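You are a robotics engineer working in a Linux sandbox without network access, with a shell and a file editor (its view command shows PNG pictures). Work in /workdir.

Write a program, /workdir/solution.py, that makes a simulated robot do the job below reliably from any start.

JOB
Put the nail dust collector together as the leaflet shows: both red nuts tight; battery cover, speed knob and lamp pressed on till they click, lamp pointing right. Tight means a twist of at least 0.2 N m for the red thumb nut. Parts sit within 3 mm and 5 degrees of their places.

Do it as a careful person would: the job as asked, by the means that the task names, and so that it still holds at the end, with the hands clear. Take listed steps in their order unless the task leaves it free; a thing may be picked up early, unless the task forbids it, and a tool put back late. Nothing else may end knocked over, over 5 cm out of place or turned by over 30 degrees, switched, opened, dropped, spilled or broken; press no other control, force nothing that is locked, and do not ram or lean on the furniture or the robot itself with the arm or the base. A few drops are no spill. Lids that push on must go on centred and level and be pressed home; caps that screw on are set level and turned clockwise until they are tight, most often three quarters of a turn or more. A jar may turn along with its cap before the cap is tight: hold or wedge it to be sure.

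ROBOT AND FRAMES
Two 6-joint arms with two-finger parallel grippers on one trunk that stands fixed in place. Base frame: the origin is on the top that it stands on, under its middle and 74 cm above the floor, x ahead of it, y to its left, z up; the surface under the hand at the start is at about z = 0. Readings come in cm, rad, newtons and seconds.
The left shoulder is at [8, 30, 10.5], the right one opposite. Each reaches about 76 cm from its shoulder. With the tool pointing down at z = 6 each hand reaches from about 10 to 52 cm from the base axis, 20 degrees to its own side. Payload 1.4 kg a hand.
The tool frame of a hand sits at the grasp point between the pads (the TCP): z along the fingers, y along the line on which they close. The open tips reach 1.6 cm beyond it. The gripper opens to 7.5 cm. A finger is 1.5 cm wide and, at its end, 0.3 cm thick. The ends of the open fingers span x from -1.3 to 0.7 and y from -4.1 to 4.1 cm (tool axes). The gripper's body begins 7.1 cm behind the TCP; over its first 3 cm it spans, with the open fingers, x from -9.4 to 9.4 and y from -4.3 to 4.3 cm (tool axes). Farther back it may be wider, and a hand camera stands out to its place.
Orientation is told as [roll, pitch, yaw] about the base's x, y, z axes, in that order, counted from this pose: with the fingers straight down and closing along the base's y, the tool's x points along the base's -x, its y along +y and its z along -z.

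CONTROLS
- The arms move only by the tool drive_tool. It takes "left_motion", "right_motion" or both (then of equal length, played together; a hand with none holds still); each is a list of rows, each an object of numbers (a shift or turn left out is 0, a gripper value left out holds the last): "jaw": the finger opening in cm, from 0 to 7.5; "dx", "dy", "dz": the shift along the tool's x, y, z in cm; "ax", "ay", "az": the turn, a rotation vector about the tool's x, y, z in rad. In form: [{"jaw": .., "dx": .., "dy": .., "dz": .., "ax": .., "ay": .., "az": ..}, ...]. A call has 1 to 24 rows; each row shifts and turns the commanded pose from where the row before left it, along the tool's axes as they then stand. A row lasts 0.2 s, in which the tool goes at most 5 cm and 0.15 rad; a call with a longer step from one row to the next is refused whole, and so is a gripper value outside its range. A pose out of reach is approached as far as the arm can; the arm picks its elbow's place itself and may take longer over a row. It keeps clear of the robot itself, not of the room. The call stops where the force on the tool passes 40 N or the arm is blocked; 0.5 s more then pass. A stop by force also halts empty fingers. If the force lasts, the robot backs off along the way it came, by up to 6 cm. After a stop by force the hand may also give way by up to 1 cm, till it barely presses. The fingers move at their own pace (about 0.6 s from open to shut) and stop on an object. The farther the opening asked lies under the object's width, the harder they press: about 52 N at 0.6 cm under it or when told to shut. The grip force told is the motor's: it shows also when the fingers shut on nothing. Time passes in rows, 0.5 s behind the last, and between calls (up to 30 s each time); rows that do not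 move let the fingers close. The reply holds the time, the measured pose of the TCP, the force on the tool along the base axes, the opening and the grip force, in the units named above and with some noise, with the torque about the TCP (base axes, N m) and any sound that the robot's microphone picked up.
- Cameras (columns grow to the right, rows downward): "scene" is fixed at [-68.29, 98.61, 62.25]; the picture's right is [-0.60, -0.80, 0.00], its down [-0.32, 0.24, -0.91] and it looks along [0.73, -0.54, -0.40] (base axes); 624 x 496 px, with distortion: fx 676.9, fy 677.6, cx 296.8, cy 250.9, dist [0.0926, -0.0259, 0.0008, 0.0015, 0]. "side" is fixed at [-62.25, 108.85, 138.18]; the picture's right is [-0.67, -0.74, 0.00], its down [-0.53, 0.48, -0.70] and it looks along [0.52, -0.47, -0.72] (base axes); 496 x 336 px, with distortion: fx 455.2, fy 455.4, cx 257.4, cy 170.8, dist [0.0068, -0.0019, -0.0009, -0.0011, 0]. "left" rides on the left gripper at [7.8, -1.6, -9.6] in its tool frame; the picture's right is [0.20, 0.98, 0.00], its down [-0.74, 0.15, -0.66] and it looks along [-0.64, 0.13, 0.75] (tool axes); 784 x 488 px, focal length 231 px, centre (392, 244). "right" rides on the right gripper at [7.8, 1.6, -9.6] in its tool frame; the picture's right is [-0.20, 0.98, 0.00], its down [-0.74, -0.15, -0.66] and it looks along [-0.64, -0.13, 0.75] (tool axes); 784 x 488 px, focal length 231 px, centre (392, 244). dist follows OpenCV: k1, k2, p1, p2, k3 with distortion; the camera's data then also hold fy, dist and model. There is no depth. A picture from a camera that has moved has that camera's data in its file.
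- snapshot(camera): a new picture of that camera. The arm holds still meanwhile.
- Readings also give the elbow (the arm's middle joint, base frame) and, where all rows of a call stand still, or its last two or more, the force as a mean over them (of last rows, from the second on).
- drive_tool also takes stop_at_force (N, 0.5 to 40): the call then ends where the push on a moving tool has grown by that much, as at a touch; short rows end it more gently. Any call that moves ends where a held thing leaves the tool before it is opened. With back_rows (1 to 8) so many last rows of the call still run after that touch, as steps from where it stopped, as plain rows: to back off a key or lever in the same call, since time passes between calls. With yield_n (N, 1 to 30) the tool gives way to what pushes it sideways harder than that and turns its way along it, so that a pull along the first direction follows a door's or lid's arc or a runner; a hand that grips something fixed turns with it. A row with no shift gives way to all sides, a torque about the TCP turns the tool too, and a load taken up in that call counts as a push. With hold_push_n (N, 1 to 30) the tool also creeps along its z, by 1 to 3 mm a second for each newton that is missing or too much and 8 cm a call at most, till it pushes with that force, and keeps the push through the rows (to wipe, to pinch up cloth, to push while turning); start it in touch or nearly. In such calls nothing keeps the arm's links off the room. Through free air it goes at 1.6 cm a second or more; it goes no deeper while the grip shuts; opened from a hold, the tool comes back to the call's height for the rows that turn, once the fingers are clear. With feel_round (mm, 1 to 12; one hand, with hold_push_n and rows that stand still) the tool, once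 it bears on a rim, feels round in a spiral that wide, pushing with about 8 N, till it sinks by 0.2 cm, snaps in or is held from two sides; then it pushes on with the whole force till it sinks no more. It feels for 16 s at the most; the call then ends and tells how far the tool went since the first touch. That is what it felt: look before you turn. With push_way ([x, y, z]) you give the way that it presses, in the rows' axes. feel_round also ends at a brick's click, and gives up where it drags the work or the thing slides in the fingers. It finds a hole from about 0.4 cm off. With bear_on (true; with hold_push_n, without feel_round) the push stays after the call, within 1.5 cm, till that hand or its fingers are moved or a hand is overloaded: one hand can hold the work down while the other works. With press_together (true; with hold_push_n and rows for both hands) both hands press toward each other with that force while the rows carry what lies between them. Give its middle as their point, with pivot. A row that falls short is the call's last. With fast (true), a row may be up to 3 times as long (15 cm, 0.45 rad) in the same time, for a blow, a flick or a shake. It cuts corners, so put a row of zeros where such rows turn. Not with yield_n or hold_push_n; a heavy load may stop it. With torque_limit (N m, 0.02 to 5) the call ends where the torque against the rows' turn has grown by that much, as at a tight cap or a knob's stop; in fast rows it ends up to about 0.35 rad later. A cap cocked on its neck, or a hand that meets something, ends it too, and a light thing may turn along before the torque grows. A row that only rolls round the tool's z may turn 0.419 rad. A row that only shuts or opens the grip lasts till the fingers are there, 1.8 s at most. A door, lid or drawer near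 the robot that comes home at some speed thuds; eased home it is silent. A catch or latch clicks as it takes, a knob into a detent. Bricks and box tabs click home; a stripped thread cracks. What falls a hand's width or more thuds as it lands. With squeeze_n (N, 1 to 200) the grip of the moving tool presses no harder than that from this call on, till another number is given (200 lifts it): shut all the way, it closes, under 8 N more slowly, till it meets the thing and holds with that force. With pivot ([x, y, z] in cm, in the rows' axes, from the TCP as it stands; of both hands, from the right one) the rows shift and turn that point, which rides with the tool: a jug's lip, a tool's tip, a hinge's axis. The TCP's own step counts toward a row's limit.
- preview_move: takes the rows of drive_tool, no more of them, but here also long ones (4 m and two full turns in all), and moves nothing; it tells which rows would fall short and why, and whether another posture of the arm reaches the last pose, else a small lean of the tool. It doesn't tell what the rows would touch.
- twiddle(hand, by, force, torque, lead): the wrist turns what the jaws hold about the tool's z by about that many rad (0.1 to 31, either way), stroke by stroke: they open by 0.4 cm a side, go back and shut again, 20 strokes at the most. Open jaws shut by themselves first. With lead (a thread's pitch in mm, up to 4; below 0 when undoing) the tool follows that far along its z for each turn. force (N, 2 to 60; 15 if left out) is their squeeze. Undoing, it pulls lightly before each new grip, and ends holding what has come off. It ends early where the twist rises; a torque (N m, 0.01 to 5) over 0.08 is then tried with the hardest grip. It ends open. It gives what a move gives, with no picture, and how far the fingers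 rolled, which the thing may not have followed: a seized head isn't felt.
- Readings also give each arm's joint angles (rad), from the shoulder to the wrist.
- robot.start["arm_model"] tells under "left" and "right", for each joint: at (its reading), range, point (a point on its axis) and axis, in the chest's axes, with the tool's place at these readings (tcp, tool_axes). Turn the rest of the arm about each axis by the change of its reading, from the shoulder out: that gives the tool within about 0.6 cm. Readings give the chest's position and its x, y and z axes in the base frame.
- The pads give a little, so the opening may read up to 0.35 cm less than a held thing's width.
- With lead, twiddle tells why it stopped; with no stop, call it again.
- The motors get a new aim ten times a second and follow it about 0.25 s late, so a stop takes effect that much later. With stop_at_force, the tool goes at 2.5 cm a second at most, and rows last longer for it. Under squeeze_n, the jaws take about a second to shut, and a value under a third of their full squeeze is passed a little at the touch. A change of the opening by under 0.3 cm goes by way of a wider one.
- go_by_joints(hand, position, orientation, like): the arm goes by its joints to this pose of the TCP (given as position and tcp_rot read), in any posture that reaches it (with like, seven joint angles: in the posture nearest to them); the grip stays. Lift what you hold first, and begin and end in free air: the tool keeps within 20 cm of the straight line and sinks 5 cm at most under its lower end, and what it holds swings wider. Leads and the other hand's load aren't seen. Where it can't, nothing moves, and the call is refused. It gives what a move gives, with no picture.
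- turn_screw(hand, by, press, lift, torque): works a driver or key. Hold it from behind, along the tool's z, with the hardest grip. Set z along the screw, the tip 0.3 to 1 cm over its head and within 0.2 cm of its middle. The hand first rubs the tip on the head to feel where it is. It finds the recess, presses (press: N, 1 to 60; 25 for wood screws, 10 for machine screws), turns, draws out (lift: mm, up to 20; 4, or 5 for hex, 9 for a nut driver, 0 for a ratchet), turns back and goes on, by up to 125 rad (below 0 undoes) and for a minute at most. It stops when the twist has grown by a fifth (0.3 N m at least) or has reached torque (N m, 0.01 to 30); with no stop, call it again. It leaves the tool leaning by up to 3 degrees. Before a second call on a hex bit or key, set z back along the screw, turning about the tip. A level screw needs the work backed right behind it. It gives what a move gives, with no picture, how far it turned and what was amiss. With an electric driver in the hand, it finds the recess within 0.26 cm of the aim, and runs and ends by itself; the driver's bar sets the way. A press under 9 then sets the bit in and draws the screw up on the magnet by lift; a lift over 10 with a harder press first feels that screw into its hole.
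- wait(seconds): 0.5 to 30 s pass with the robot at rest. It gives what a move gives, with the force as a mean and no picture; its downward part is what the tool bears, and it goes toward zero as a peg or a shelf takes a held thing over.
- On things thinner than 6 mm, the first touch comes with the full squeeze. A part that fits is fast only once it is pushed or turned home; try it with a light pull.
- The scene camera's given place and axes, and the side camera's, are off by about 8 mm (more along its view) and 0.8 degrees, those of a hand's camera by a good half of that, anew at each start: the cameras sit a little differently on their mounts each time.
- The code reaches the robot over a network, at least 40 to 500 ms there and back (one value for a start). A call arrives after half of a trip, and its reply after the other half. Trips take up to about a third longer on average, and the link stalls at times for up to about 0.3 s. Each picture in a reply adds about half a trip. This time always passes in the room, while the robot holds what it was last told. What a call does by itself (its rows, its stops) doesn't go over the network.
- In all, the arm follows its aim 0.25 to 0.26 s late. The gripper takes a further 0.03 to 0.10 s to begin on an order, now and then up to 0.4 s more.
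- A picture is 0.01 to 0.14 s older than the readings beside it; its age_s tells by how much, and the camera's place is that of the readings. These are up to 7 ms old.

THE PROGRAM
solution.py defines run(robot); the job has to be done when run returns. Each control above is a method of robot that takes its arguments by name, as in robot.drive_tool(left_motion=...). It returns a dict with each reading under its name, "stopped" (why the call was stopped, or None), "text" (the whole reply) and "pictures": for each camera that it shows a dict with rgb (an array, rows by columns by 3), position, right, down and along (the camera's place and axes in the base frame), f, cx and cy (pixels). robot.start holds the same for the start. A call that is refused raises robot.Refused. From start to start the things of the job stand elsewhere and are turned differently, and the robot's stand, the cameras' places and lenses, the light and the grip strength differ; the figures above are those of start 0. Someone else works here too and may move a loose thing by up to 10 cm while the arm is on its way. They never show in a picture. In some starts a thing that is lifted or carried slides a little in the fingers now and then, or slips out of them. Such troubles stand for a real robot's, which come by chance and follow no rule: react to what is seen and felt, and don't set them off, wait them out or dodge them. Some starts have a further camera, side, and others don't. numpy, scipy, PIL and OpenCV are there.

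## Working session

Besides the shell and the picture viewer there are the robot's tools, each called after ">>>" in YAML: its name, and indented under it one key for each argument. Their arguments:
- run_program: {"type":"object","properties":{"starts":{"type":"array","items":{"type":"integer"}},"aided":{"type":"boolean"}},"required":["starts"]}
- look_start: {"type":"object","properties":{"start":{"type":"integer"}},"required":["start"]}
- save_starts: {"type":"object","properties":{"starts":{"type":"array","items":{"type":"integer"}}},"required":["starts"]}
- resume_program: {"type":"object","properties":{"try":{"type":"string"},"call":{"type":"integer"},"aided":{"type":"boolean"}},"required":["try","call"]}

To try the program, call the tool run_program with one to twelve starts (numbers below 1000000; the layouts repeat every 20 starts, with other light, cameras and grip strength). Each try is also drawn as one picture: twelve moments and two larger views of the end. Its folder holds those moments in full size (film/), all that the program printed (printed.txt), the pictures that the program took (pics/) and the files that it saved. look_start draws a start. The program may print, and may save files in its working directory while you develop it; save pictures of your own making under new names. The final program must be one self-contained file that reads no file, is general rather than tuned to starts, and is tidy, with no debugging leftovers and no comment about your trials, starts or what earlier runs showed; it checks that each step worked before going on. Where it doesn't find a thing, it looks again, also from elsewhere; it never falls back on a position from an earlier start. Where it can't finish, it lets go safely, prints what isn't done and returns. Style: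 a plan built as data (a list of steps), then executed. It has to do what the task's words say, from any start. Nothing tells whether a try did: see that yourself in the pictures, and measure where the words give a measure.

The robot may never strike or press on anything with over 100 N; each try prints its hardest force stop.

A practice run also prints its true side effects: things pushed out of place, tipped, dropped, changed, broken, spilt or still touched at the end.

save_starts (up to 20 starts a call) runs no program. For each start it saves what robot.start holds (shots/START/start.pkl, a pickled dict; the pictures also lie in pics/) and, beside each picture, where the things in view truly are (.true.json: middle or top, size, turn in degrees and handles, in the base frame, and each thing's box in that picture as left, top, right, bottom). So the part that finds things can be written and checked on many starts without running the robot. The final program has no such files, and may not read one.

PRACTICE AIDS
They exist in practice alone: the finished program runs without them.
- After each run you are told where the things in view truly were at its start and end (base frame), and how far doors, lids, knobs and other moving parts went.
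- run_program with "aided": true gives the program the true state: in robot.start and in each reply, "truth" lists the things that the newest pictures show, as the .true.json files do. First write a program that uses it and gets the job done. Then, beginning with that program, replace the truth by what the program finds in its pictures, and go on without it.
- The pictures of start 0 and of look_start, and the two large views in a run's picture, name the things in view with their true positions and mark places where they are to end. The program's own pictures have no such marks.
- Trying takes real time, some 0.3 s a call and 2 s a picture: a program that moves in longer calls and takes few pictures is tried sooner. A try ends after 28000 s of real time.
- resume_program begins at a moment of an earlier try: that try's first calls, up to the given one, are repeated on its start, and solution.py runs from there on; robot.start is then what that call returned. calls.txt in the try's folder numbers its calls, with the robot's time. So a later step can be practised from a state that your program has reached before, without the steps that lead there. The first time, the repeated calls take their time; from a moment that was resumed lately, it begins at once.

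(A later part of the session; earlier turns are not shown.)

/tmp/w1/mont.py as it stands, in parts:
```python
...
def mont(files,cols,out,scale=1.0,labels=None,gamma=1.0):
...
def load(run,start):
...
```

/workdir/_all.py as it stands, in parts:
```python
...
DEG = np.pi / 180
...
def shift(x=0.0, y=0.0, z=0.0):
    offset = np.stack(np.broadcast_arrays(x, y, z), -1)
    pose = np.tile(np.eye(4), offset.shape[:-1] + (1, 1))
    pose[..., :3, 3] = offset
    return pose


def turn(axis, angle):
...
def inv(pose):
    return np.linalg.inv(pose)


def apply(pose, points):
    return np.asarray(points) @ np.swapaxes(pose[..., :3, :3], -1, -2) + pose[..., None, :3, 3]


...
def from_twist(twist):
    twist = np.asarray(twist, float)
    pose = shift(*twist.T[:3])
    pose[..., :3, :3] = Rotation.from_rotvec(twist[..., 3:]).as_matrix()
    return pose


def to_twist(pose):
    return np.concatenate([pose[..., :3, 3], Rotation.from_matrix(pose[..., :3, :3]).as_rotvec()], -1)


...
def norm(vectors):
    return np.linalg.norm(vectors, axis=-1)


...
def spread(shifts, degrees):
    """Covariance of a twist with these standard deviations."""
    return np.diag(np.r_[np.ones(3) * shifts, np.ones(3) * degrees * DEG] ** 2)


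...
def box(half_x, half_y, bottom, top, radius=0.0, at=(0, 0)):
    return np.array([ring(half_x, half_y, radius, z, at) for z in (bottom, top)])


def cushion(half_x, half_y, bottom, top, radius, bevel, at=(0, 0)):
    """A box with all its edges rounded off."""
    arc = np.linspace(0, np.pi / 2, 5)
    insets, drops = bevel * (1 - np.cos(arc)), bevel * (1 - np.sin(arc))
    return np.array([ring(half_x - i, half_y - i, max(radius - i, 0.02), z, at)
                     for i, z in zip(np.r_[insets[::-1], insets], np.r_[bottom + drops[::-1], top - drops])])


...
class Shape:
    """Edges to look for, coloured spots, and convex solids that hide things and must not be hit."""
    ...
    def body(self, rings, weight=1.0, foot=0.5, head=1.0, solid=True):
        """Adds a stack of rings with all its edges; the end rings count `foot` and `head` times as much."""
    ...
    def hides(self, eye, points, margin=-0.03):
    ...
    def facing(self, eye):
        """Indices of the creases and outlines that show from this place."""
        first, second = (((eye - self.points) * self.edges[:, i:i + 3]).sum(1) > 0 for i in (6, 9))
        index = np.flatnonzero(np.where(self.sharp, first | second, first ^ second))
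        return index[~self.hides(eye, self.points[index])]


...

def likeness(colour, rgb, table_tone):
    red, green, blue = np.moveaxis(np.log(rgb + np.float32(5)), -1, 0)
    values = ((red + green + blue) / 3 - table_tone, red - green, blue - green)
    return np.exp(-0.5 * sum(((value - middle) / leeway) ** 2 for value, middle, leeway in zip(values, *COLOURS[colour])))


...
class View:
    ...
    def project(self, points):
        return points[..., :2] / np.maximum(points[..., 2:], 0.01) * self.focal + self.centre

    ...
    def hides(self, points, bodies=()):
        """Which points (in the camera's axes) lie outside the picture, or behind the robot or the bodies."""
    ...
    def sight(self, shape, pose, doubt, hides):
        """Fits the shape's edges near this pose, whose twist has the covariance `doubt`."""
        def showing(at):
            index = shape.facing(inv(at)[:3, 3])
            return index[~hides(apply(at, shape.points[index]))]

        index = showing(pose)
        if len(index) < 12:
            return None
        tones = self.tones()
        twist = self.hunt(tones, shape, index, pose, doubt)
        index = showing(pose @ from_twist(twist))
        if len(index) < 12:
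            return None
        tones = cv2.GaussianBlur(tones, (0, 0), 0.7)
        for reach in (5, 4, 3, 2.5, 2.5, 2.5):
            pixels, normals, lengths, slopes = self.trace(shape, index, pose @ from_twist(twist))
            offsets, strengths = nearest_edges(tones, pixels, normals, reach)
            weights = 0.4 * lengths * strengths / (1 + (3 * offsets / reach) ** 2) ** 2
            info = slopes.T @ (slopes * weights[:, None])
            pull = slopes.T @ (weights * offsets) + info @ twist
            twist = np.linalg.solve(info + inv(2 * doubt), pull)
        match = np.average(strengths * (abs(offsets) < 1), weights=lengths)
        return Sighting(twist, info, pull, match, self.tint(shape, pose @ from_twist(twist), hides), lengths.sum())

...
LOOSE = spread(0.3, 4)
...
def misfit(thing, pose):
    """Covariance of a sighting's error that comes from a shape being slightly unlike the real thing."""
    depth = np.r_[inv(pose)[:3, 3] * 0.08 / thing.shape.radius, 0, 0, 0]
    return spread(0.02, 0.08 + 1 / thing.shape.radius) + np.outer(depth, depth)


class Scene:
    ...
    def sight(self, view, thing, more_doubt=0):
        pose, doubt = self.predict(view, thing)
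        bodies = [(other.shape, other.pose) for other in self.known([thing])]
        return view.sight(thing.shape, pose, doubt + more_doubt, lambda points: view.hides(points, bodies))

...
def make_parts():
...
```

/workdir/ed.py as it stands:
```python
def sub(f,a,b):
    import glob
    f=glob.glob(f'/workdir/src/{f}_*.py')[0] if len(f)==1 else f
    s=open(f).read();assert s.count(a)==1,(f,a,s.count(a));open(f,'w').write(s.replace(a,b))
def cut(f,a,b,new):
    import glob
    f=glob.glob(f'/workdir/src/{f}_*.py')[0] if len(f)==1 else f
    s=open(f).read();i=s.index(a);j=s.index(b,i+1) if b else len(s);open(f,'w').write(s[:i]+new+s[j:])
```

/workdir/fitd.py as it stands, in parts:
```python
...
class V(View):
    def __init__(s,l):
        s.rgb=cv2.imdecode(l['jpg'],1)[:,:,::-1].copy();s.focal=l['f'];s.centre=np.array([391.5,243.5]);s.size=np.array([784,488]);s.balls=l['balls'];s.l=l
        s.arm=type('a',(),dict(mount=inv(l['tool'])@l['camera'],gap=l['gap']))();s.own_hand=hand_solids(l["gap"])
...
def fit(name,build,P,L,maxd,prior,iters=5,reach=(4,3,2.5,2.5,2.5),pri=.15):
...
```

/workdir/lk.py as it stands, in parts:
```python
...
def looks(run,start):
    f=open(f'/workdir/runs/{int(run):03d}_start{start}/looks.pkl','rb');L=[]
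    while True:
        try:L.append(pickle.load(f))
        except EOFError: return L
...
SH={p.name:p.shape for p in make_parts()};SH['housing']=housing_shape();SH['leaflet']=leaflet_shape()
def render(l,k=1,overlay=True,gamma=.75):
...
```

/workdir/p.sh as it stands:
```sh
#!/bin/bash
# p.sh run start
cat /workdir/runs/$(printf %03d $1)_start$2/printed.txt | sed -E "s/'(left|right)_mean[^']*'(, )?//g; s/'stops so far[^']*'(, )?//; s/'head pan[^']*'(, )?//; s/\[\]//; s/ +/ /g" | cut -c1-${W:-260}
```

View /workdir/v/a.png

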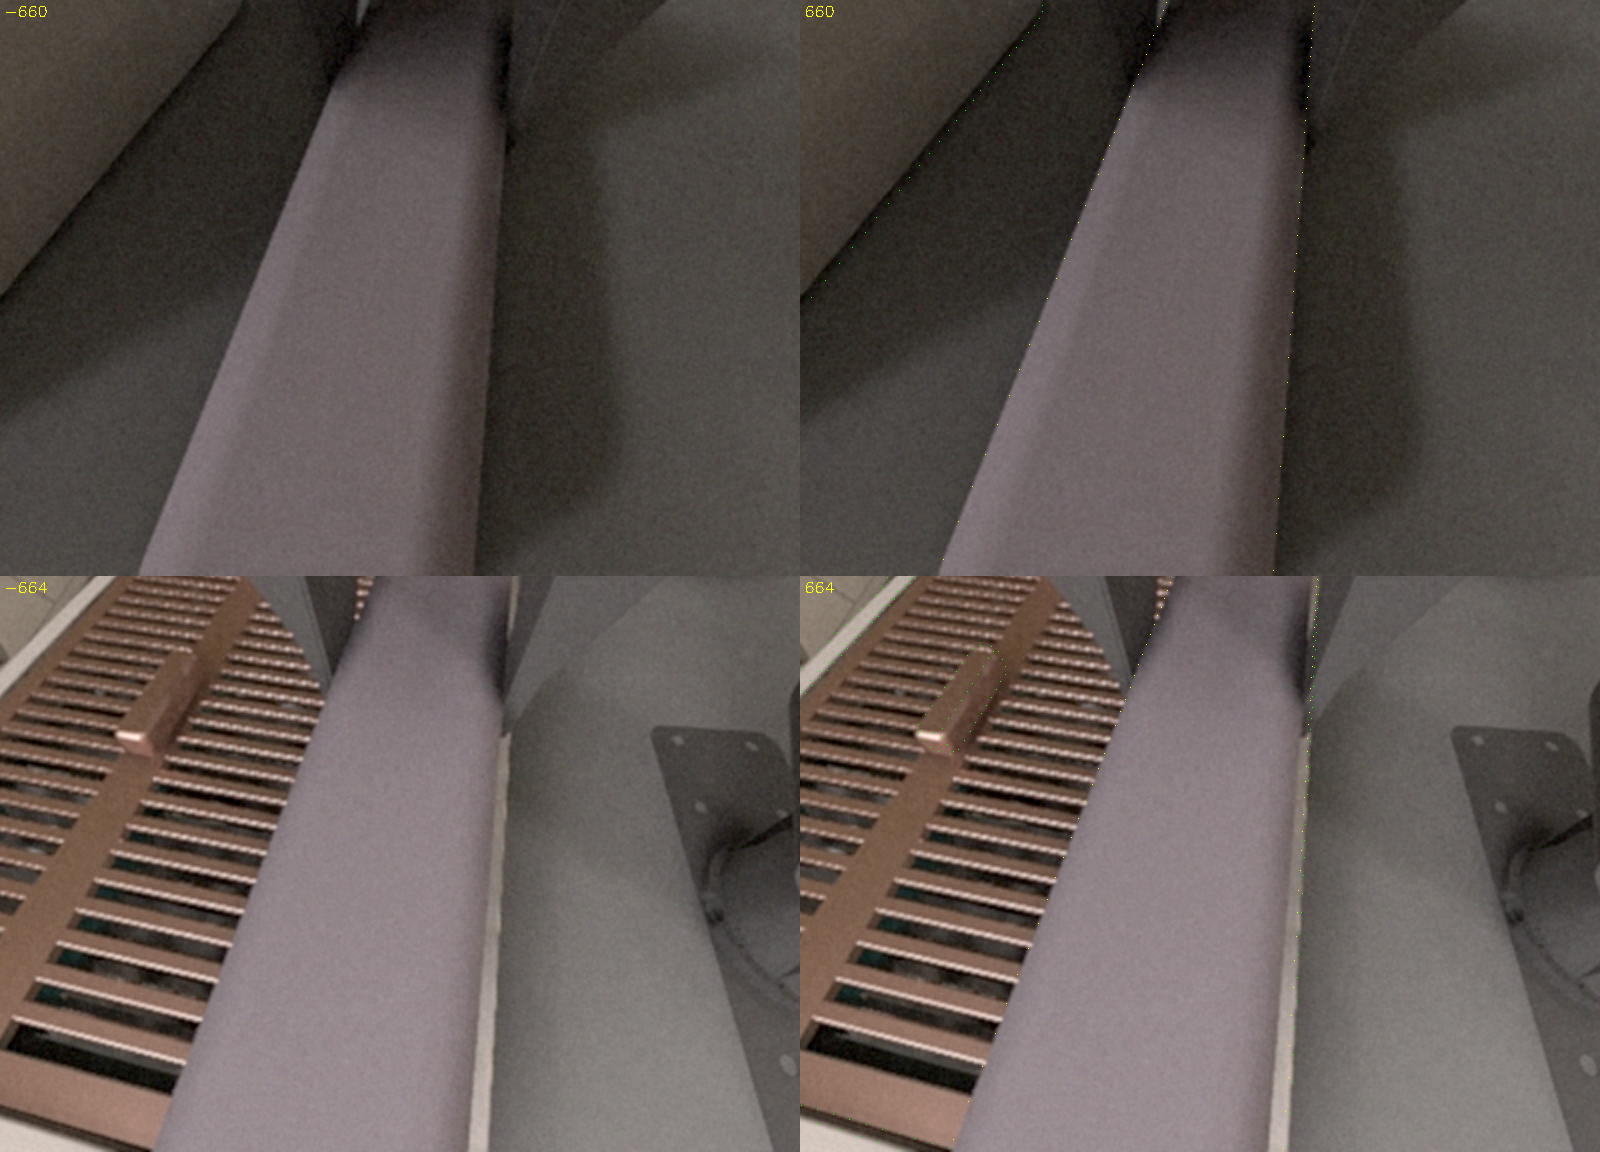

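```bash
cd /workdir && cat > t22.py <<'E'
from lk import *
run=int(sys.argv[1]);name=sys.argv[2]
for s in sys.argv[3:]:
    first=None;print('==',s)
    for l in looks(run,s):
        h=[n for n in l['held'] if name in n]
        if not h: first=None;continue
        L=inv(l['tool'])@l['poses'][h[0]]
        if first is None: first=L;print(' ',h[0],l['n'],L[:3,3])
        else: print('    ',l['n'],to_twist(inv(first)@L)/[1,1,1,DEG,DEG,DEG])
E
python t22.py 28 rest 40 43 48 49 | awk 'NR<12 || /==/{c=0} {c++} c<12'
```

```text
== 40
  wrist rest 638 [ 0.38  0.06  2.53]
     640 [-0.00  0.00 -0.00  0.06  0.00 -0.01]
  wrist rest 660 [-0.26 -0.01  2.25]
     662 [-0.04 -0.03 -0.15 -0.33 -0.40 -0.06]
     664 [-0.03 -0.13 -0.13  0.06  0.60  0.17]
     667 [-0.04 -0.19 -0.06  0.33  0.68  0.10]
  wrist rest 698 [-0.02  0.01  2.33]
     699 [ 0.01  0.00  0.02  0.00  0.09 -0.00]
     701 [ 0.01  0.01  0.04  0.06 -0.68  0.30]
     706 [ 0.04  0.01  0.06  0.05 -0.64 -0.31]
     711 [ 0.05  0.01  0.09  0.06 -0.76 -0.48]
     716 [ 0.07  0.02  0.10  0.05 -0.93 -0.56]
     721 [ 0.09  0.02  0.11  0.04 -1.01 -0.51]
     726 [ 0.11  0.02  0.12  0.08 -1.12 -0.49]
     731 [ 0.16  0.02  0.12  0.06 -1.27 -0.49]
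     736 [ 0.28  0.01  0.11 -0.05 -1.46 -0.48]
     741 [ 0.37  0.00  0.11 -0.22 -1.43 -0.51]
     746 [ 0.46  0.01  0.12 -0.15 -1.51 -0.51]
     747 [ 0.51  0.01  0.12  0.12 -1.50 -0.50]
     749 [ 0.49 -0.01  0.12 -0.38 -2.33 -0.11]
== 43
  wrist rest 589 [-0.32  0.01  2.69]
     592 [-0.02  0.00 -0.08 -0.49 -0.67 -0.08]
     594 [-0.04 -0.02 -0.04 -0.49 -1.55 -0.42]
     599 [-0.06 -0.02  0.02  0.29 -2.73 -0.67]
     605 [-0.07 -0.04  0.05  0.24 -3.09 -0.82]
     611 [-0.11 -0.06  0.09  0.30 -3.83 -0.80]
== 48
  wrist rest 597 [ 0.64 -0.12  2.45]
     599 [-0.00 -0.01  0.00 -0.10  0.01  0.05]
  wrist rest 619 [-0.15 -0.00  2.32]
     621 [-0.03  0.01 -0.00  0.07 -0.03 -0.05]
     623 [-0.05  0.01 -0.00  0.07 -0.08 -0.04]
     627 [-0.07  0.00 -0.00  0.07 -0.17 -0.03]
== 49
  wrist rest 489 [-0.77  0.03  2.41]
     491 [-0.03 -0.03 -0.05  0.24  0.44 -0.13]
     493 [-0.04 -0.00 -0.06  0.03  0.52  0.21]
     496 [-0.05 -0.00 -0.04 -0.04  0.69 -0.17]
```

```bash
cd /workdir && cat > t23.py <<'E'
from lk import *
import glob
run=int(sys.argv[1])
for d in sorted(glob.glob(f'runs/{run:03d}_start*')):
    s=d.split('start')[-1];prev=None;print('==',s)
    for l in looks(run,s):
        if not l['held']: prev=None;continue
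        h=l['held'][0];L=inv(l['tool'])@l['poses'][h]
        if prev is not None and prev[0]==h and not np.isnan(L).any():
            tw=to_twist(inv(prev[1])@L)/[1,1,1,DEG,DEG,DEG]
            if norm(tw[:3])>.15 or norm(tw[3:5])>2.5: print('    ',h,l['n'],'tool-axes shift',(L-prev[1])[:3,3],'turn',prev[1][:3,:3]@tw[3:])
        prev=h,L
E
python t23.py 28
```

```text
== 40
     battery cover 557 tool-axes shift [ 0.07  0.02  0.46] turn [-0.70 -2.85  0.43]
     wrist rest 662 tool-axes shift [ 0.04 -0.03  0.15] turn [ 0.33 -0.40  0.06]
== 41
     grille 422 tool-axes shift [ 0.11 -0.04  0.10] turn [ 0.14 -0.28  0.03]
== 42
== 43
== 44
     second nut 112 tool-axes shift [-0.07  0.00  0.13] turn [ 0.39  0.03  0.10]
== 45
     second nut 221 tool-axes shift [-0.08 -0.13  0.01] turn [-0.19  1.11  0.02]
     grille 435 tool-axes shift [ 0.04 -0.11  0.01] turn [-1.09  2.46 -0.34]
     grille 445 tool-axes shift [ 0.14  0.07 -0.08] turn [ 0.15  3.17  0.25]
     grille 464 tool-axes shift [-0.02  0.33 -0.18] turn [ 2.02  2.38  0.71]
== 46
== 47
== 48
     grille 442 tool-axes shift [ 0.03 -0.12  0.02] turn [ 3.30  5.32  2.20]
== 49
== 51
== 52
```

```bash
cd /workdir && W=700 bash p.sh 28 40 | grep -E '^ look #(660|662|664|667|675)'; python lk.py 28 40 664 2
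```

```text
 look #660 nudge [-0.04 -0.03 0.00 -0.08 -0.08 -0.15] housing 0.93/0.39/525| grille 0.88/0.38/105| cover 0.87/0.26/493| rest 0.93/0.50/582[ 0.05 -0.02 0.02 0.02 -0.08 0.34]| lamp 0.84/0.83/189
 look #662 nudge [ 0.01 0.01 0.02 0.10 -0.00 0.02] housing 0.97/0.77/930| grille 0.92/0.37/55| brush 0.74/0.50/28| rest 0.72/0.62/588[-0.06 -0.02 -0.17 -0.44 -0.40 -0.08]
 look #664 nudge [-0.05 0.06 0.02 0.42 -0.13 0.07] housing 0.95/0.54/1165| grille 0.80/0.47/748[-0.12 0.02 0.04 -0.28 0.14 -0.13]| rest 0.68/0.70/605[ 0.07 -0.06 0.01 -0.00 0.87 0.17]
 look #667 nudge [-0.00 0.04 0.00 0.19 0.08 0.04] housing 0.97/0.46/847| grille 0.78/0.49/590| rest 0.72/0.64/596[-0.06 -0.07 0.08 0.48 0.28 -0.04]
 look #675 nudge [-0.02 0.04 0.08 0.06 -0.05 -0.00] housing 0.93/0.53/1248| grille 0.79/0.46/534| cover 0.77/0.74/42| rest 0.91/0.76/647[ 0.06 -0.04 0.23 0.26 0.10 -0.01]
```

View /workdir/v/a.png

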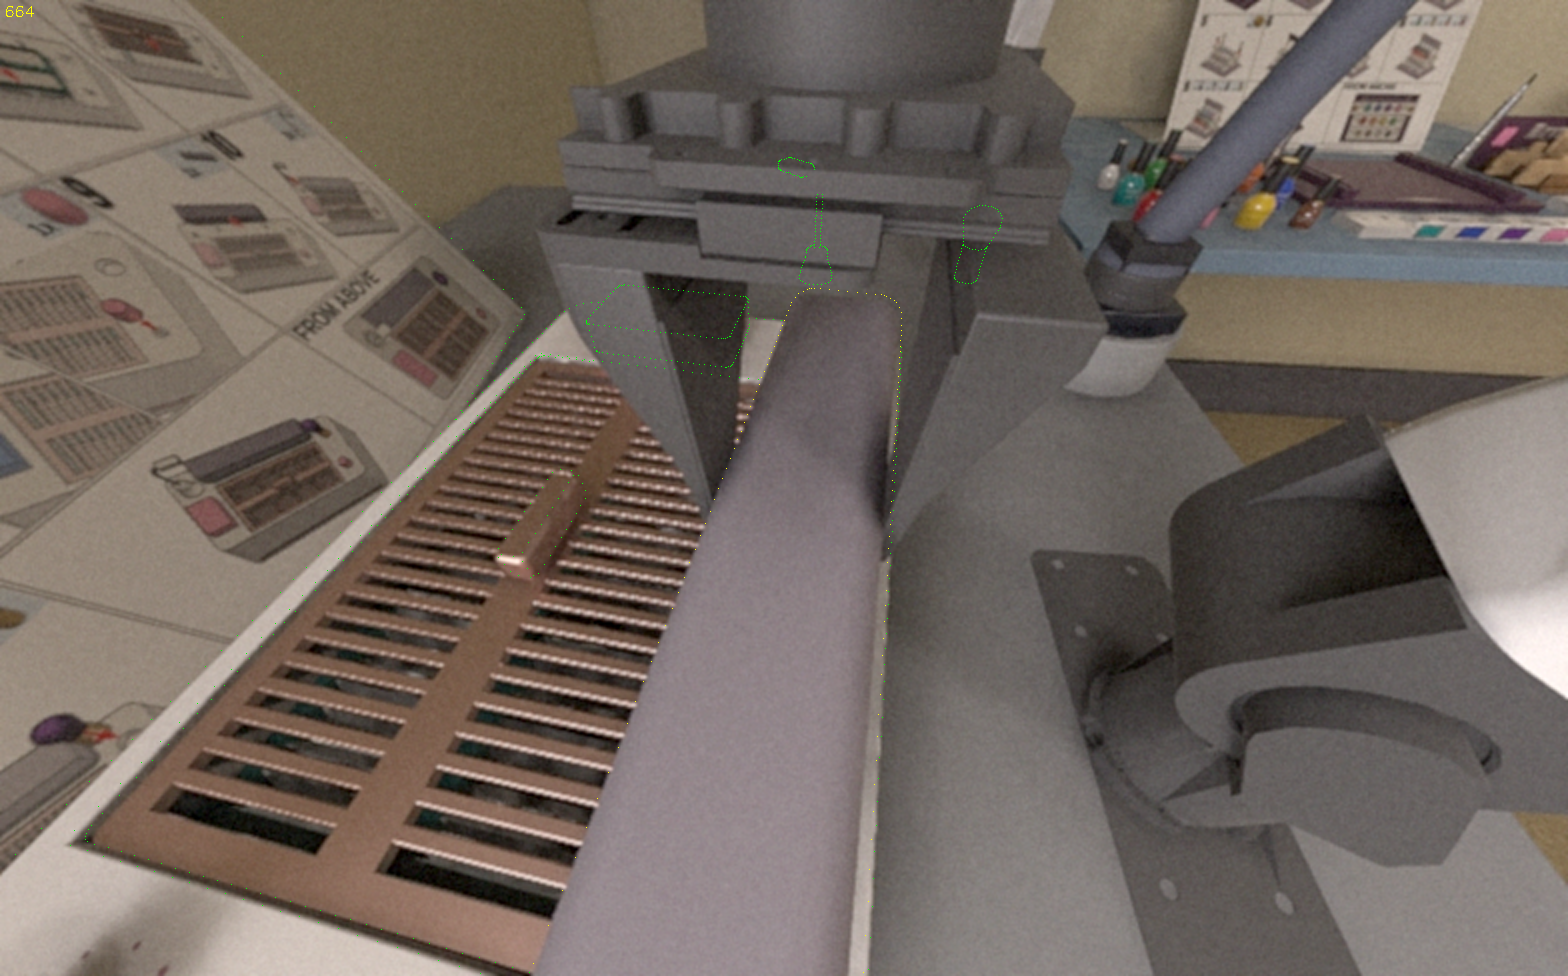

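```bash
cd /workdir && cat dev.py | head -30; cat > t24.py <<'E'
from fitd import *
import glob
P={p.name:p for p in make_parts()}
def truth_seated(l,name):
    T=l['truth'] or [];key={'battery':'battery pack'}.get(name,name.split()[-1])
    H=[t for t in T if 'housing' in t['name']];Q=[t for t in T if key in t['name']]
    if not H or not Q: return None
    h=H[0];best=None
    for p in Q:
        d=turn(Z,-h['yaw']*DEG)[:2,:2]@(np.array(p['centre'])-h['centre'])[:2]-P[name].seat[:2,3]-[1.66*(key=='lamp'),0]
        if norm(d)<.35 and abs(p['foot_top_z'][0]-P[name].seat[2,3])<.12 and p['tilt']==0: best=d
    return best
D=[]
for d in sorted(glob.glob('runs/02[4-8]_start*')):
    run,s=int(d[5:8]),d.split('start')[-1]
    try: L=looks(run,s)
    except FileNotFoundError: continue
    for l in L:
        if 'balls' not in l or np.isnan(l['camera']).any(): continue
        ns=[n for n in ('wrist rest','grille','battery cover') if truth_seated(l,n) is not None]
        if ns: l['id']=(run,s,l['n']);l['seated']=ns;D.append(l)
pickle.dump(D,open('seated.pkl','wb'))
for n in ('wrist rest','grille','battery cover'): print(n,sum(n in l['seated'] for l in D))
print([l['id'] for l in D if 'wrist rest' in l['seated']])
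E
python t24.py
```

```text
import glob,pickle,time,sys,os,json
os.environ.setdefault('OPENBLAS_NUM_THREADS','1')
_src=''.join(open(f).read() for f in sorted(glob.glob('/workdir/src/*.py')))
open('/workdir/_all.py','w').write(_src)
from _all import *
import _all as A
from mont import mont
np.set_printoptions(precision=2,suppress=True,linewidth=190,floatmode='fixed',sign=' ')
def loadlog(run,start): return pickle.load(open(f'/workdir/runs/{run:03d}_start{start}/log.pkl','rb'))
KEY={'housing':'housing','unit':'fan','filter':'filter','grille':'grille','pack':'battery','brush':'brush','rest':'rest','nut':'nut','cover':'cover','knob':'knob','lamp':'lamp','leaflet':'leaflet'}
def truths(items):
    out={}
    for t in items:
        k=KEY.get(t['name'].split()[-1])
        if k: out[(k,tuple(t['centre']))]=shift(*t['centre'][:2],t['foot_top_z'][0])@turn(Z,t['yaw']*DEG)@shift(-1.65*(k=='lamp'))
    return [(k[0],v) for k,v in out.items()]
def draw(view,items,k=1,hide=True,gamma=.8):
    im=cv2.resize((255*(view.rgb[:,:,::-1]/255.)**gamma).astype(np.uint8),None,fx=k,fy=k,interpolation=cv2.INTER_CUBIC)
    for n,(sh,P) in enumerate(items):
        T=inv(view.camera)@P;i=sh.facing(inv(T)[:3,3]);p=apply(T,sh.points[i])
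        if hide and len(p): p=p[~view.hides(p,items[:n]+items[n+1:])]
        for u in view.project(p): cv2.circle(im,(int((u[0]+.5)*k),int((u[1]+.5)*k)),int(k>2),(0,255,0),-1)
    return im[::-1,::-1].copy()
wrist rest 104
grille 521
battery cover 366
[(27, '10', 278), (27, '10', 282), (27, '10', 284), (27, '10', 286), (27, '10', 289), (27, '10', 292), (27, '10', 294), (27, '10', 298), (27, '10', 304), (27, '10', 311), (27, '10', 316), (27, '10', 320), (27, '10', 322), (27, '10', 324), (27, '10', 331), (27, '10', 333), (27, '10', 335), (27, '10', 342), (27, '10', 348), (28, '40', 675), (28, '40', 677), (28, '40', 680), (28, '40', 682), (28, '40', 685), (28, '40', 689), (28, '40', 691), (28, '40', 693), (28, '43', 615), (28, '43', 619), (28, '43', 621), (28, '43', 624), (28, '43', 626), (28, '43', 629), (28, '43', 631), (28, '43', 633), (28, '43', 638), (28, '43', 640), (28, '43', 642), (28, '43', 648), (28, '43', 652), (28, '43', 655), (28, '43', 657), (28, '43', 659), (28, '43', 663), (28, '43', 665), (28, '43', 667), (28, '43', 671), (28, '43', 676), (28, '43', 681), (28, '43', 686), (28, '43', 691), (28, '43', 696), (28, '43', 701), (28, '43', 706), (28, '43', 713), (28, '48', 634), (28, '48', 638), (28, '48', 640), (28, '48', 642), (28, '48', 646), (28, '48', 648), (28, '48', 653), (28, '48', 658), (28, '48', 660), (28, '48', 662), (28, '48', 669), (28, '48', 672), (28, '48', 674), (28, '48', 682), (28, '48', 686), (28, '48', 690), (28, '48', 692), (28, '48', 694), (28, '48', 699), (28, '48', 701), (28, '48', 703), (28, '48', 707), (28, '48', 714), (28, '49', 503), (28, '49', 507), (28, '49', 509), (28, '49', 511), (28, '49', 515), (28, '49', 519), (28, '49', 521), (28, '49', 530), (28, '49', 534), (28, '49', 538), (28, '49', 540), (28, '49', 542), (28, '49', 546),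 (28, '49', 548), (28, '49', 550), (28, '49', 556), (28, '49', 560), (28, '52', 484), (28, '52', 491), (28, '52', 493), (28, '52', 495), (28, '52', 499), (28, '52', 501), (28, '52', 503), (28, '52', 510), (28, '52', 514)]
```

```bash
cd /workdir && cat > t25.py <<'E'
from fitd import *
D={l['id']:l for l in pickle.load(open('seated.pkl','rb'))}
P={p.name:p for p in make_parts()}
ims=[];ids=[(28,'40',675),(28,'40',680),(28,'40',682),(28,'43',615),(28,'43',621),(28,'48',634)]
for i in ids:
    l=dict(D[i]);l['poses']={'wrist rest':l['poses']['housing']@P['wrist rest'].seat}
    ims.append(render(l,1,False))
mont(ims,2,'v/a.png',labels=[str(i) for i in ids])
E
python t25.py
```

```text
(no output)
```

View /workdir/v/a.png

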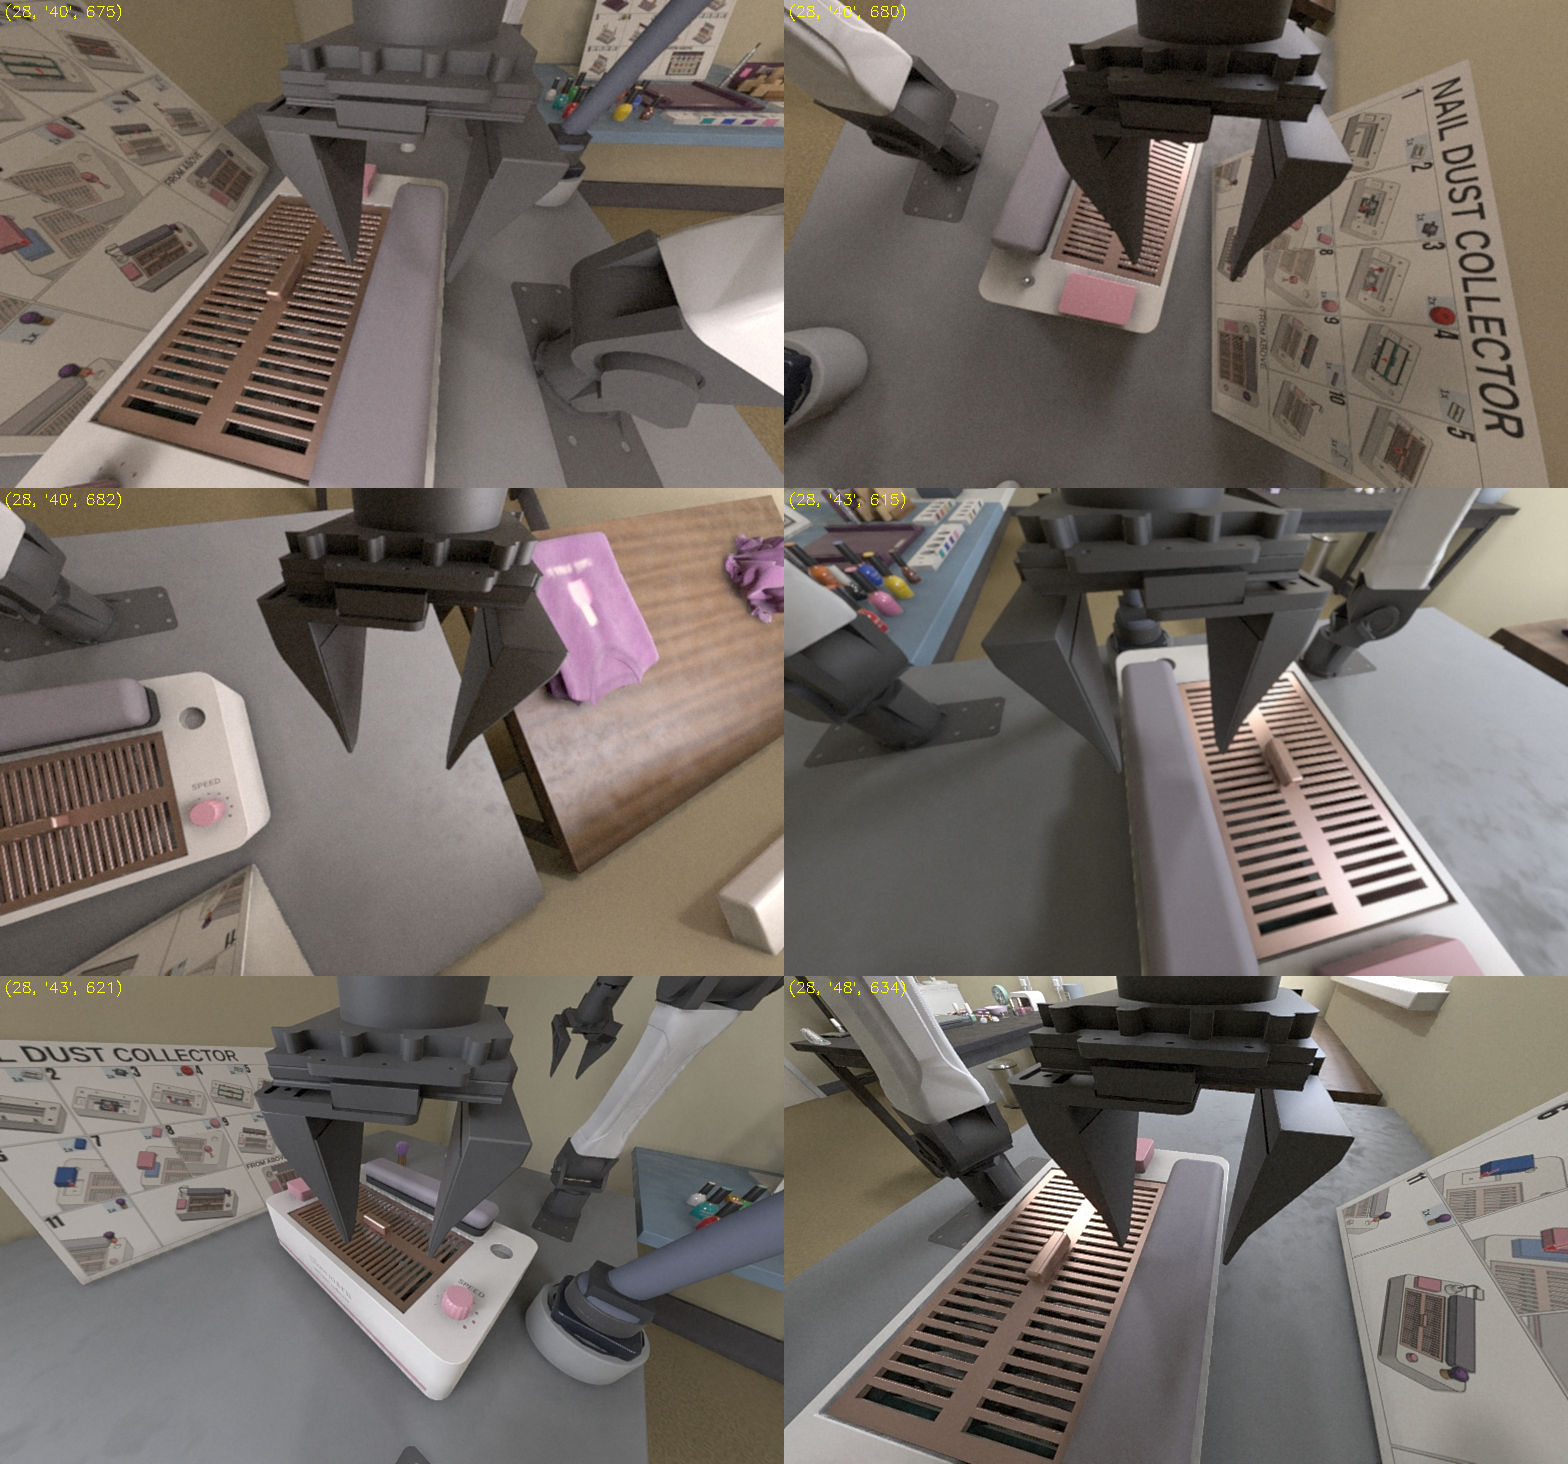

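```bash
cd /workdir && python - <<'E'
from ed import *
sub('e',"for reach in (5, 4, 3, 2.5, 2.5, 2.5):","for reach in REACHES:")
sub('e',"\n\ndef likeness(","REACHES = (5, 4, 3, 2.5, 2.5, 2.5)\n\n\ndef likeness(")
E
cat > t26.py <<'E'
from fitd import *
D=pickle.load(open('seated.pkl','rb'))
P={p.name:p for p in make_parts()}
name=sys.argv[1];part=P[name];U=np.array([1,1,1,DEG,DEG,DEG])
items=[]
for l in D:
    if name not in l['seated'] or name in l['held']: continue
    v=V(l);v.table_tone=4.6;H=l['poses']['housing']
    if norm((inv(l['camera'])@H@part.seat)[:3,3])>32: continue
    bod=[(SH[m],q) for m,q in l['poses'].items() if m!=name]
    hid=lambda p,v=v,bod=bod:v.hides(p,bod)
    T=inv(l['camera'])@H@part.seat
    s=v.sight(part.shape,T,spread(.08,.3),hid)
    if s and s.length>25*part.shape.radius: items.append((l['id'],v,T,hid))
items=items[::len(items)//45+1];print(len(items))
tight=spread([.1,.1,.07],[.3,.3,.6])
def post(s,T,d):
    dm=inv(np.eye(6)+s.info@(d+misfit(part,T)));return d@dm@s.pull,s.twist@dm@s.info@s.twist
def rec(v,T,hid,margin):
    st=v.sight(part.shape,T,tight,hid)
    if st is None: return np.zeros(6),0,0,0
    tw,chi=post(st,T,tight);mv=v.sight(part.shape,T,tight+LOOSE,hid)
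    if not(st.match>.7 and chi<25) and mv and mv.match>max(st.match+(-.05 if chi>25 else margin),.5):
        tw,c=post(mv,T,tight)
        if c>25: tw,_=post(mv,T,tight+LOOSE)
    return tw,st.match,mv.match if mv else 0,chi
for R in [(5,4,3,2.5,2.5,2.5),(3,2.5,2.5,2),(2,2,2)]:
  A.REACHES=R
  for lab,E in [('seated',np.eye(4)),('raised',shift(.15,.15,part.travel)),('tilted',shift(z=part.travel/2)@turn(Y,part.travel/2/(6.9 if 'rest' in name else 10.6)))]:
    out=[]
    for i,v,T,hid in items:
        tw,a,b,chi=rec(v,T@inv(E),hid,.1)
        rise=apply(from_twist(tw)-np.eye(4),part.shape.outline)[:,2].max()
        out.append((norm(tw[:2]),rise,a,b,chi))
    o=np.array(out);ok=(o[:,0]<.45)&(o[:,1]<.5)&(o[:,2:4].max(1)>.5)
    print(R,lab,'accepted %.2f'%ok.mean(),'steady',np.percentile(o[:,2],[5,25,50,75,95]),'gain',np.percentile(o[:,3]-o[:,2],[5,25,50,75,95]),'chi>25 %.2f'%(o[:,4]>25).mean(),'rise',np.percentile(o[:,1],[5,50,95]))
E
(python t26.py "wrist rest" > /tmp/o1 & python t26.py grille > /tmp/o2; wait; cat /tmp/o1 /tmp/o2)
```

```text
Traceback (most recent call last):
  File "/workdir/t26.py", line 13, in <module>
    s=v.sight(part.shape,T,spread(.08,.3),hid)
  File "/workdir/_all.py", line 639, in sight
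    index = showing(pose)
  File "/workdir/_all.py", line 637, in showing
    return index[~hides(apply(at, shape.points[index]))]
                  ~~~~~^^^^^^^^^^^^^^^^^^^^^^^^^^^^^^^^
  File "/workdir/t26.py", line 11, in <lambda>
    hid=lambda p,v=v,bod=bod:v.hides(p,bod)
                             ~~~~~~~^^^^^^^
  File "/workdir/_all.py", line 612, in hides
    hidden |= (ray_gap(np.zeros(3), points, apply(inv(camera), self.balls[:, :3])) < self.balls[:, 3]).any(1)
                                                               ~~~~~~~~~~^^^^^^^
TypeError: list indices must be integers or slices, not tuple
Traceback (most recent call last):
  File "/workdir/t26.py", line 13, in <module>
    s=v.sight(part.shape,T,spread(.08,.3),hid)
  File "/workdir/_all.py", line 639, in sight
    index = showing(pose)
  File "/workdir/_all.py", line 637, in showing
    return index[~hides(apply(at, shape.points[index]))]
                  ~~~~~^^^^^^^^^^^^^^^^^^^^^^^^^^^^^^^^
  File "/workdir/t26.py", line 11, in <lambda>
    hid=lambda p,v=v,bod=bod:v.hides(p,bod)
                             ~~~~~~~^^^^^^^
  File "/workdir/_all.py", line 612, in hides
    hidden |= (ray_gap(np.zeros(3), points, apply(inv(camera), self.balls[:, :3])) < self.balls[:, 3]).any(1)
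                                                               ~~~~~~~~~~^^^^^^^
TypeError: list indices must be integers or slices, not tuple
```

```bash
cd /workdir && python - <<'E'
from ed import *
sub('fitd.py',"s.balls=l['balls'];","s.balls=l['balls'] if isinstance(l['balls'],np.ndarray) else np.c_[l['balls'][0],l['balls'][1]] if isinstance(l['balls'][0],np.ndarray) else np.vstack([np.c_[a,b] for a,b in l['balls']]);")
E
(python t26.py "wrist rest" > /tmp/o1 2>&1 & python t26.py grille > /tmp/o2 2>&1; wait; cat /tmp/o1 /tmp/o2)
```

```text
44
(5, 4, 3, 2.5, 2.5, 2.5) seated accepted 0.95 steady [ 0.64  0.77  0.80  0.83  0.85] gain [-0.15 -0.04 -0.01  0.02  0.11] chi>25 0.02 rise [-0.07  0.01  0.09]
(5, 4, 3, 2.5, 2.5, 2.5) raised accepted 0.52 steady [ 0.39  0.47  0.59  0.74  0.82] gain [-0.06  0.00  0.08  0.28  0.42] chi>25 0.11 rise [-0.40  0.12  0.94]
(5, 4, 3, 2.5, 2.5, 2.5) tilted accepted 0.34 steady [ 0.52  0.56  0.62  0.69  0.80] gain [-0.14  0.10  0.13  0.18  0.28] chi>25 0.09 rise [-0.18  0.90  1.26]
(3, 2.5, 2.5, 2) seated accepted 0.98 steady [ 0.64  0.78  0.80  0.83  0.87] gain [-0.24 -0.06 -0.00  0.02  0.05] chi>25 0.02 rise [-0.06  0.01  0.09]
(3, 2.5, 2.5, 2) raised accepted 0.52 steady [ 0.39  0.46  0.60  0.73  0.80] gain [-0.02  0.02  0.10  0.28  0.40] chi>25 0.07 rise [-0.46  0.13  0.91]
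(3, 2.5, 2.5, 2) tilted accepted 0.43 steady [ 0.50  0.56  0.61  0.68  0.78] gain [ 0.02  0.10  0.14  0.20  0.29] chi>25 0.02 rise [-0.10  0.85  1.12]
(2, 2, 2) seated accepted 0.98 steady [ 0.63  0.77  0.80  0.82  0.86] gain [-0.25 -0.06 -0.00  0.01  0.05] chi>25 0.02 rise [-0.06  0.01  0.08]
(2, 2, 2) raised accepted 0.48 steady [ 0.37  0.46  0.54  0.71  0.77] gain [-0.02  0.03  0.14  0.23  0.38] chi>25 0.07 rise [-0.15  0.13  0.98]
(2, 2, 2) tilted accepted 0.39 steady [ 0.48  0.55  0.61  0.65  0.71] gain [ 0.02  0.10  0.15  0.19  0.28] chi>25 0.02 rise [-0.01  0.86  1.21]
37
(5, 4, 3, 2.5, 2.5, 2.5) seated accepted 0.78 steady [ 0.27  0.50  0.66  0.74  0.78] gain [-0.31 -0.12 -0.01  0.08  0.41] chi>25 0.00 rise [-0.02  0.09  1.55]
(5, 4, 3, 2.5, 2.5, 2.5) raised accepted 0.30 steady [ 0.33  0.42  0.47  0.52  0.64] gain [-0.24 -0.04  0.06  0.24  0.33] chi>25 0.11 rise [-0.08  0.22  1.74]
(5, 4, 3, 2.5, 2.5, 2.5) tilted accepted 0.65 steady [ 0.31  0.43  0.56  0.63  0.75] gain [-0.22 -0.10 -0.00  0.09  0.27] chi>25 0.14 rise [-0.02  0.12  1.29]
(3, 2.5, 2.5, 2) seated accepted 0.68 steady [ 0.24  0.41  0.62  0.75  0.78] gain [-0.30 -0.20 -0.07  0.13  0.38] chi>25 0.00 rise [-0.03  0.08  1.38]
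(3, 2.5, 2.5, 2) raised accepted 0.41 steady [ 0.34  0.40  0.47  0.50  0.64] gain [-0.29 -0.14  0.01  0.09  0.30] chi>25 0.11 rise [-0.09  0.15  1.39]
(3, 2.5, 2.5, 2) tilted accepted 0.62 steady [ 0.30  0.40  0.52  0.61  0.75] gain [-0.29 -0.14 -0.03  0.11  0.29] chi>25 0.11 rise [-0.11  0.10  1.29]
(2, 2, 2) seated accepted 0.59 steady [ 0.26  0.38  0.60  0.74  0.80] gain [-0.35 -0.24 -0.10  0.07  0.32] chi>25 0.00 rise [-0.04  0.05  1.24]
(2, 2, 2) raised accepted 0.24 steady [ 0.24  0.36  0.42  0.48  0.58] gain [-0.23 -0.07 -0.02  0.08  0.32] chi>25 0.14 rise [-0.09  0.10  1.36]
(2, 2, 2) tilted accepted 0.43 steady [ 0.22  0.36  0.45  0.56  0.75] gain [-0.36 -0.14 -0.01  0.09  0.28] chi>25 0.11 rise [-0.12  0.09  1.37]
```

```bash
cd /workdir && cat > t27.py <<'E'
exec(open('t26.py').read().split('for R in')[0])
ims=[];labs=[]
for i,v,T,hid in items:
    tw,a,b,chi=rec(v,T,hid,.1);print(i,'%.2f %.2f'%(a,b),end=' | ')
    if a<.5 and len(ims)<6 and i[1] not in [x[1] for x in labs]:
        k=2;im=cv2.resize(v.rgb[:,:,::-1],None,fx=k,fy=k,interpolation=cv2.INTER_CUBIC)
        ix=part.shape.facing(inv(T)[:3,3]);p=apply(T,part.shape.points[ix]);u=v.project(p[~hid(p)])
        for q in u: cv2.circle(im,(int((q[0]+.5)*k),int((q[1]+.5)*k)),1,(0,255,0),-1)
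        c=np.clip(u.mean(0)*k,[390,250],[784*k-390,488*k-250]).astype(int)
        ims.append(im[c[1]-250:c[1]+250,c[0]-390:c[0]+390][::-1,::-1].copy());labs.append(i)
mont(ims,2,'v/a.png',labels=[str(i) for i in labs])
E
python t27.py grille
```

```text
37
(26, '10', 128) 0.74 0.80 | (26, '10', 171) 0.76 0.80 | (26, '10', 213) 0.76 0.70 | (26, '10', 231) 0.74 0.81 | (26, '10', 275) 0.76 0.71 | (26, '10', 285) 0.68 0.69 | (26, '10', 297) 0.28 0.65 | (26, '10', 305) 0.51 0.48 | (26, '10', 313) 0.27 0.64 | (26, '10', 321) 0.26 0.72 | (26, '10', 329) 0.32 0.66 | (26, '10', 337) 0.45 0.61 | (26, '10', 345) 0.25 0.70 | (27, '10', 269) 0.71 0.72 | (28, '40', 529) 0.63 0.69 | (28, '40', 578) 0.75 0.51 | (28, '40', 667) 0.73 0.49 | (28, '40', 701) 0.68 0.73 | (28, '40', 773) 0.50 0.39 | (28, '40', 844) 0.57 0.26 | (28, '41', 507) 0.78 0.80 | (28, '42', 407) 0.78 0.77 | (28, '42', 462) 0.36 0.75 | (28, '43', 515) 0.50 0.38 | (28, '43', 541) 0.44 0.73 | (28, '43', 566) 0.75 0.71 | (28, '43', 599) 0.85 0.79 | (28, '43', 648) 0.50 0.69 | (28, '45', 497) 0.65 0.25 | (28, '47', 537) 0.65 0.51 | (28, '47', 571) 0.66 0.34 | (28, '48', 504) 0.53 0.36 | (28, '48', 557) 0.65 0.67 | (28, '48', 634) 0.71 0.70 | (28, '49', 406) 0.68 0.47 | (28, '49', 434) 0.72 0.46 | (28, '49', 496) 0.76 0.73 | 
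```

View /workdir/v/a.png

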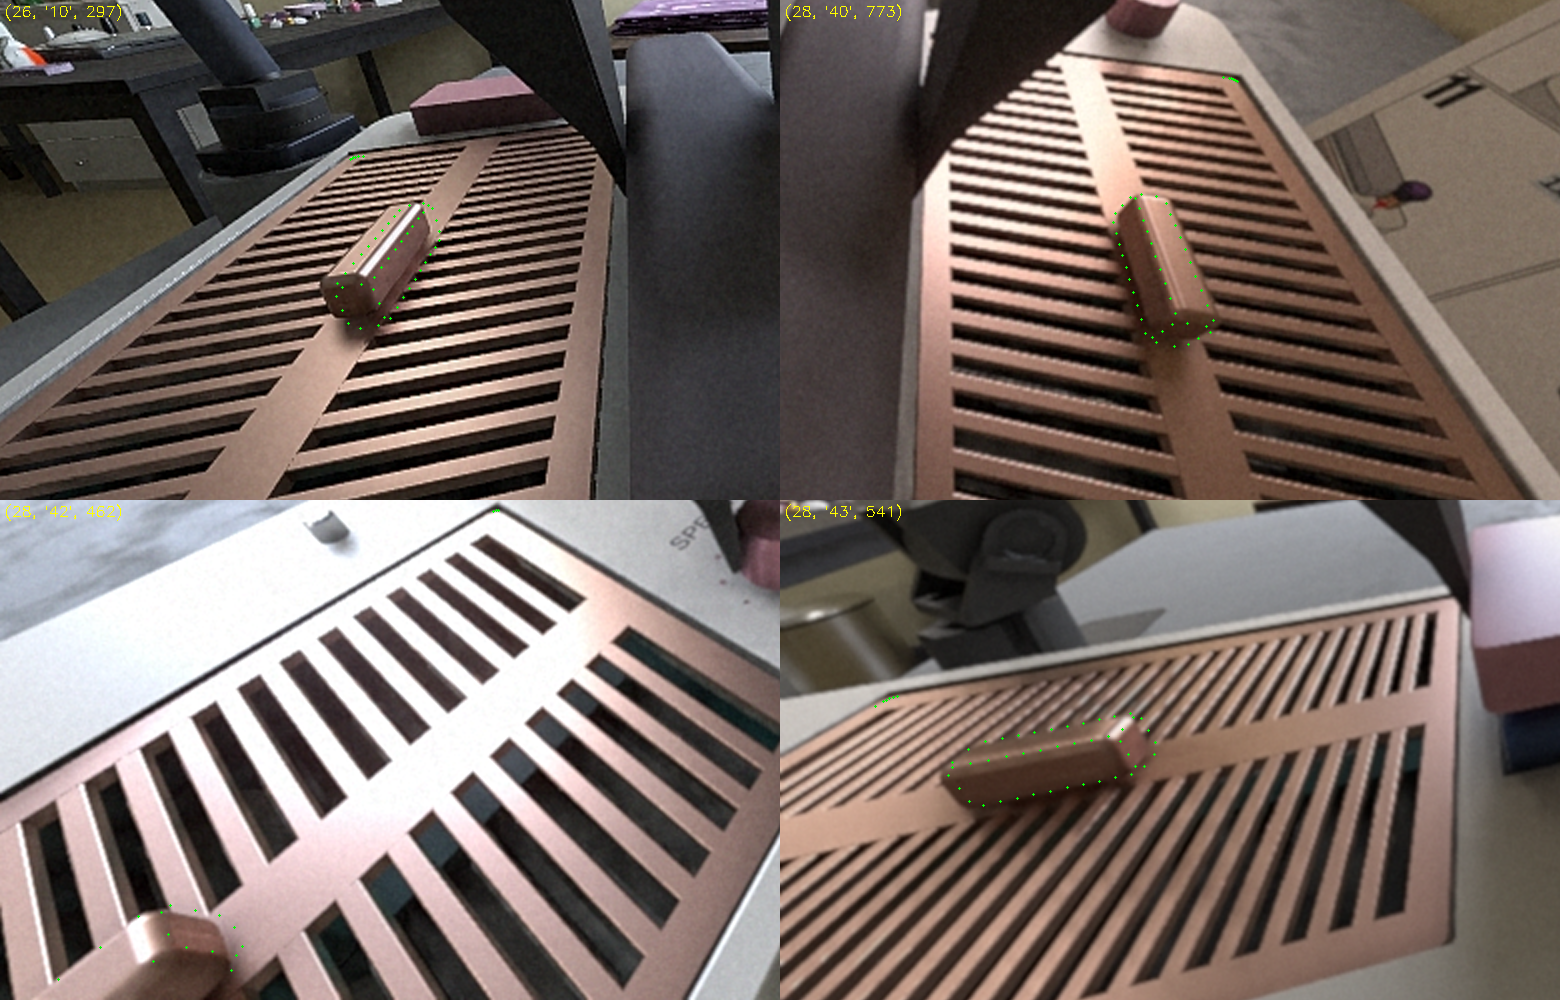

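```bash
cd /workdir && cat > t28.py <<'E'
from fitd import *
import glob
L=[]
for d in sorted(glob.glob('runs/028_start*')):
    L+=[l for l in looks(28,d.split('start')[-1]) if not np.isnan(l['camera']).any() and 'grille' in l['poses'] and l['poses']['grille'][2,3]<3]
def build(hx,hy,t,a,b,top,r,bev):
    return Shape(0.4).body(box(hx,hy,0,t,0.32)).body(cushion(a,b,0.4,top,r,bev)[4:],foot=0.2)
P,items=fit('grille',build,dict(hx=10.66,hy=6.69,t=.4,a=1.97,b=.45,top=1.75,r=.25,bev=.15),L,22,spread(.3,2),iters=5)
sh=build(**P);ims=[]
for v,T0,tw,bod in sorted(items,key=lambda i:norm(i[1][:3,3]))[2:50:4]:
    T=T0@from_twist(tw);k=4;im=cv2.resize(v.rgb[:,:,::-1],None,fx=k,fy=k,interpolation=cv2.INTER_CUBIC)
    ix=sh.facing(inv(T)[:3,3]);p=apply(T,sh.points[ix]);u=v.project(p[~v.hides(p,bod)])
    for q in u: cv2.circle(im,(int((q[0]+.5)*k),int((q[1]+.5)*k)),1,(0,255,0),-1)
    c=np.clip(v.project(apply(T,[[0,0,1]]))[0]*k,[195,180],[784*k-195,488*k-180]).astype(int)
    ims.append(im[c[1]-180:c[1]+180,c[0]-195:c[0]+195][::-1,::-1].copy())
mont(ims[:8],4,'v/a.png')
E
python t28.py
```

```text
grille 30 match,rms [ 0.80  0.44] tw [-0.01 -0.01  0.01] [ 0.03  0.03  0.03]
grille 30 match,rms [ 0.87  0.18] tw [-0.00 -0.01  0.02] [ 0.04  0.03  0.04]
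   hx=10.647(0.04), hy=6.680(0.02), t=0.382, a=1.948, b=0.466, top=1.754, r=0.154(0.04), bev=0.106(0.02)
```

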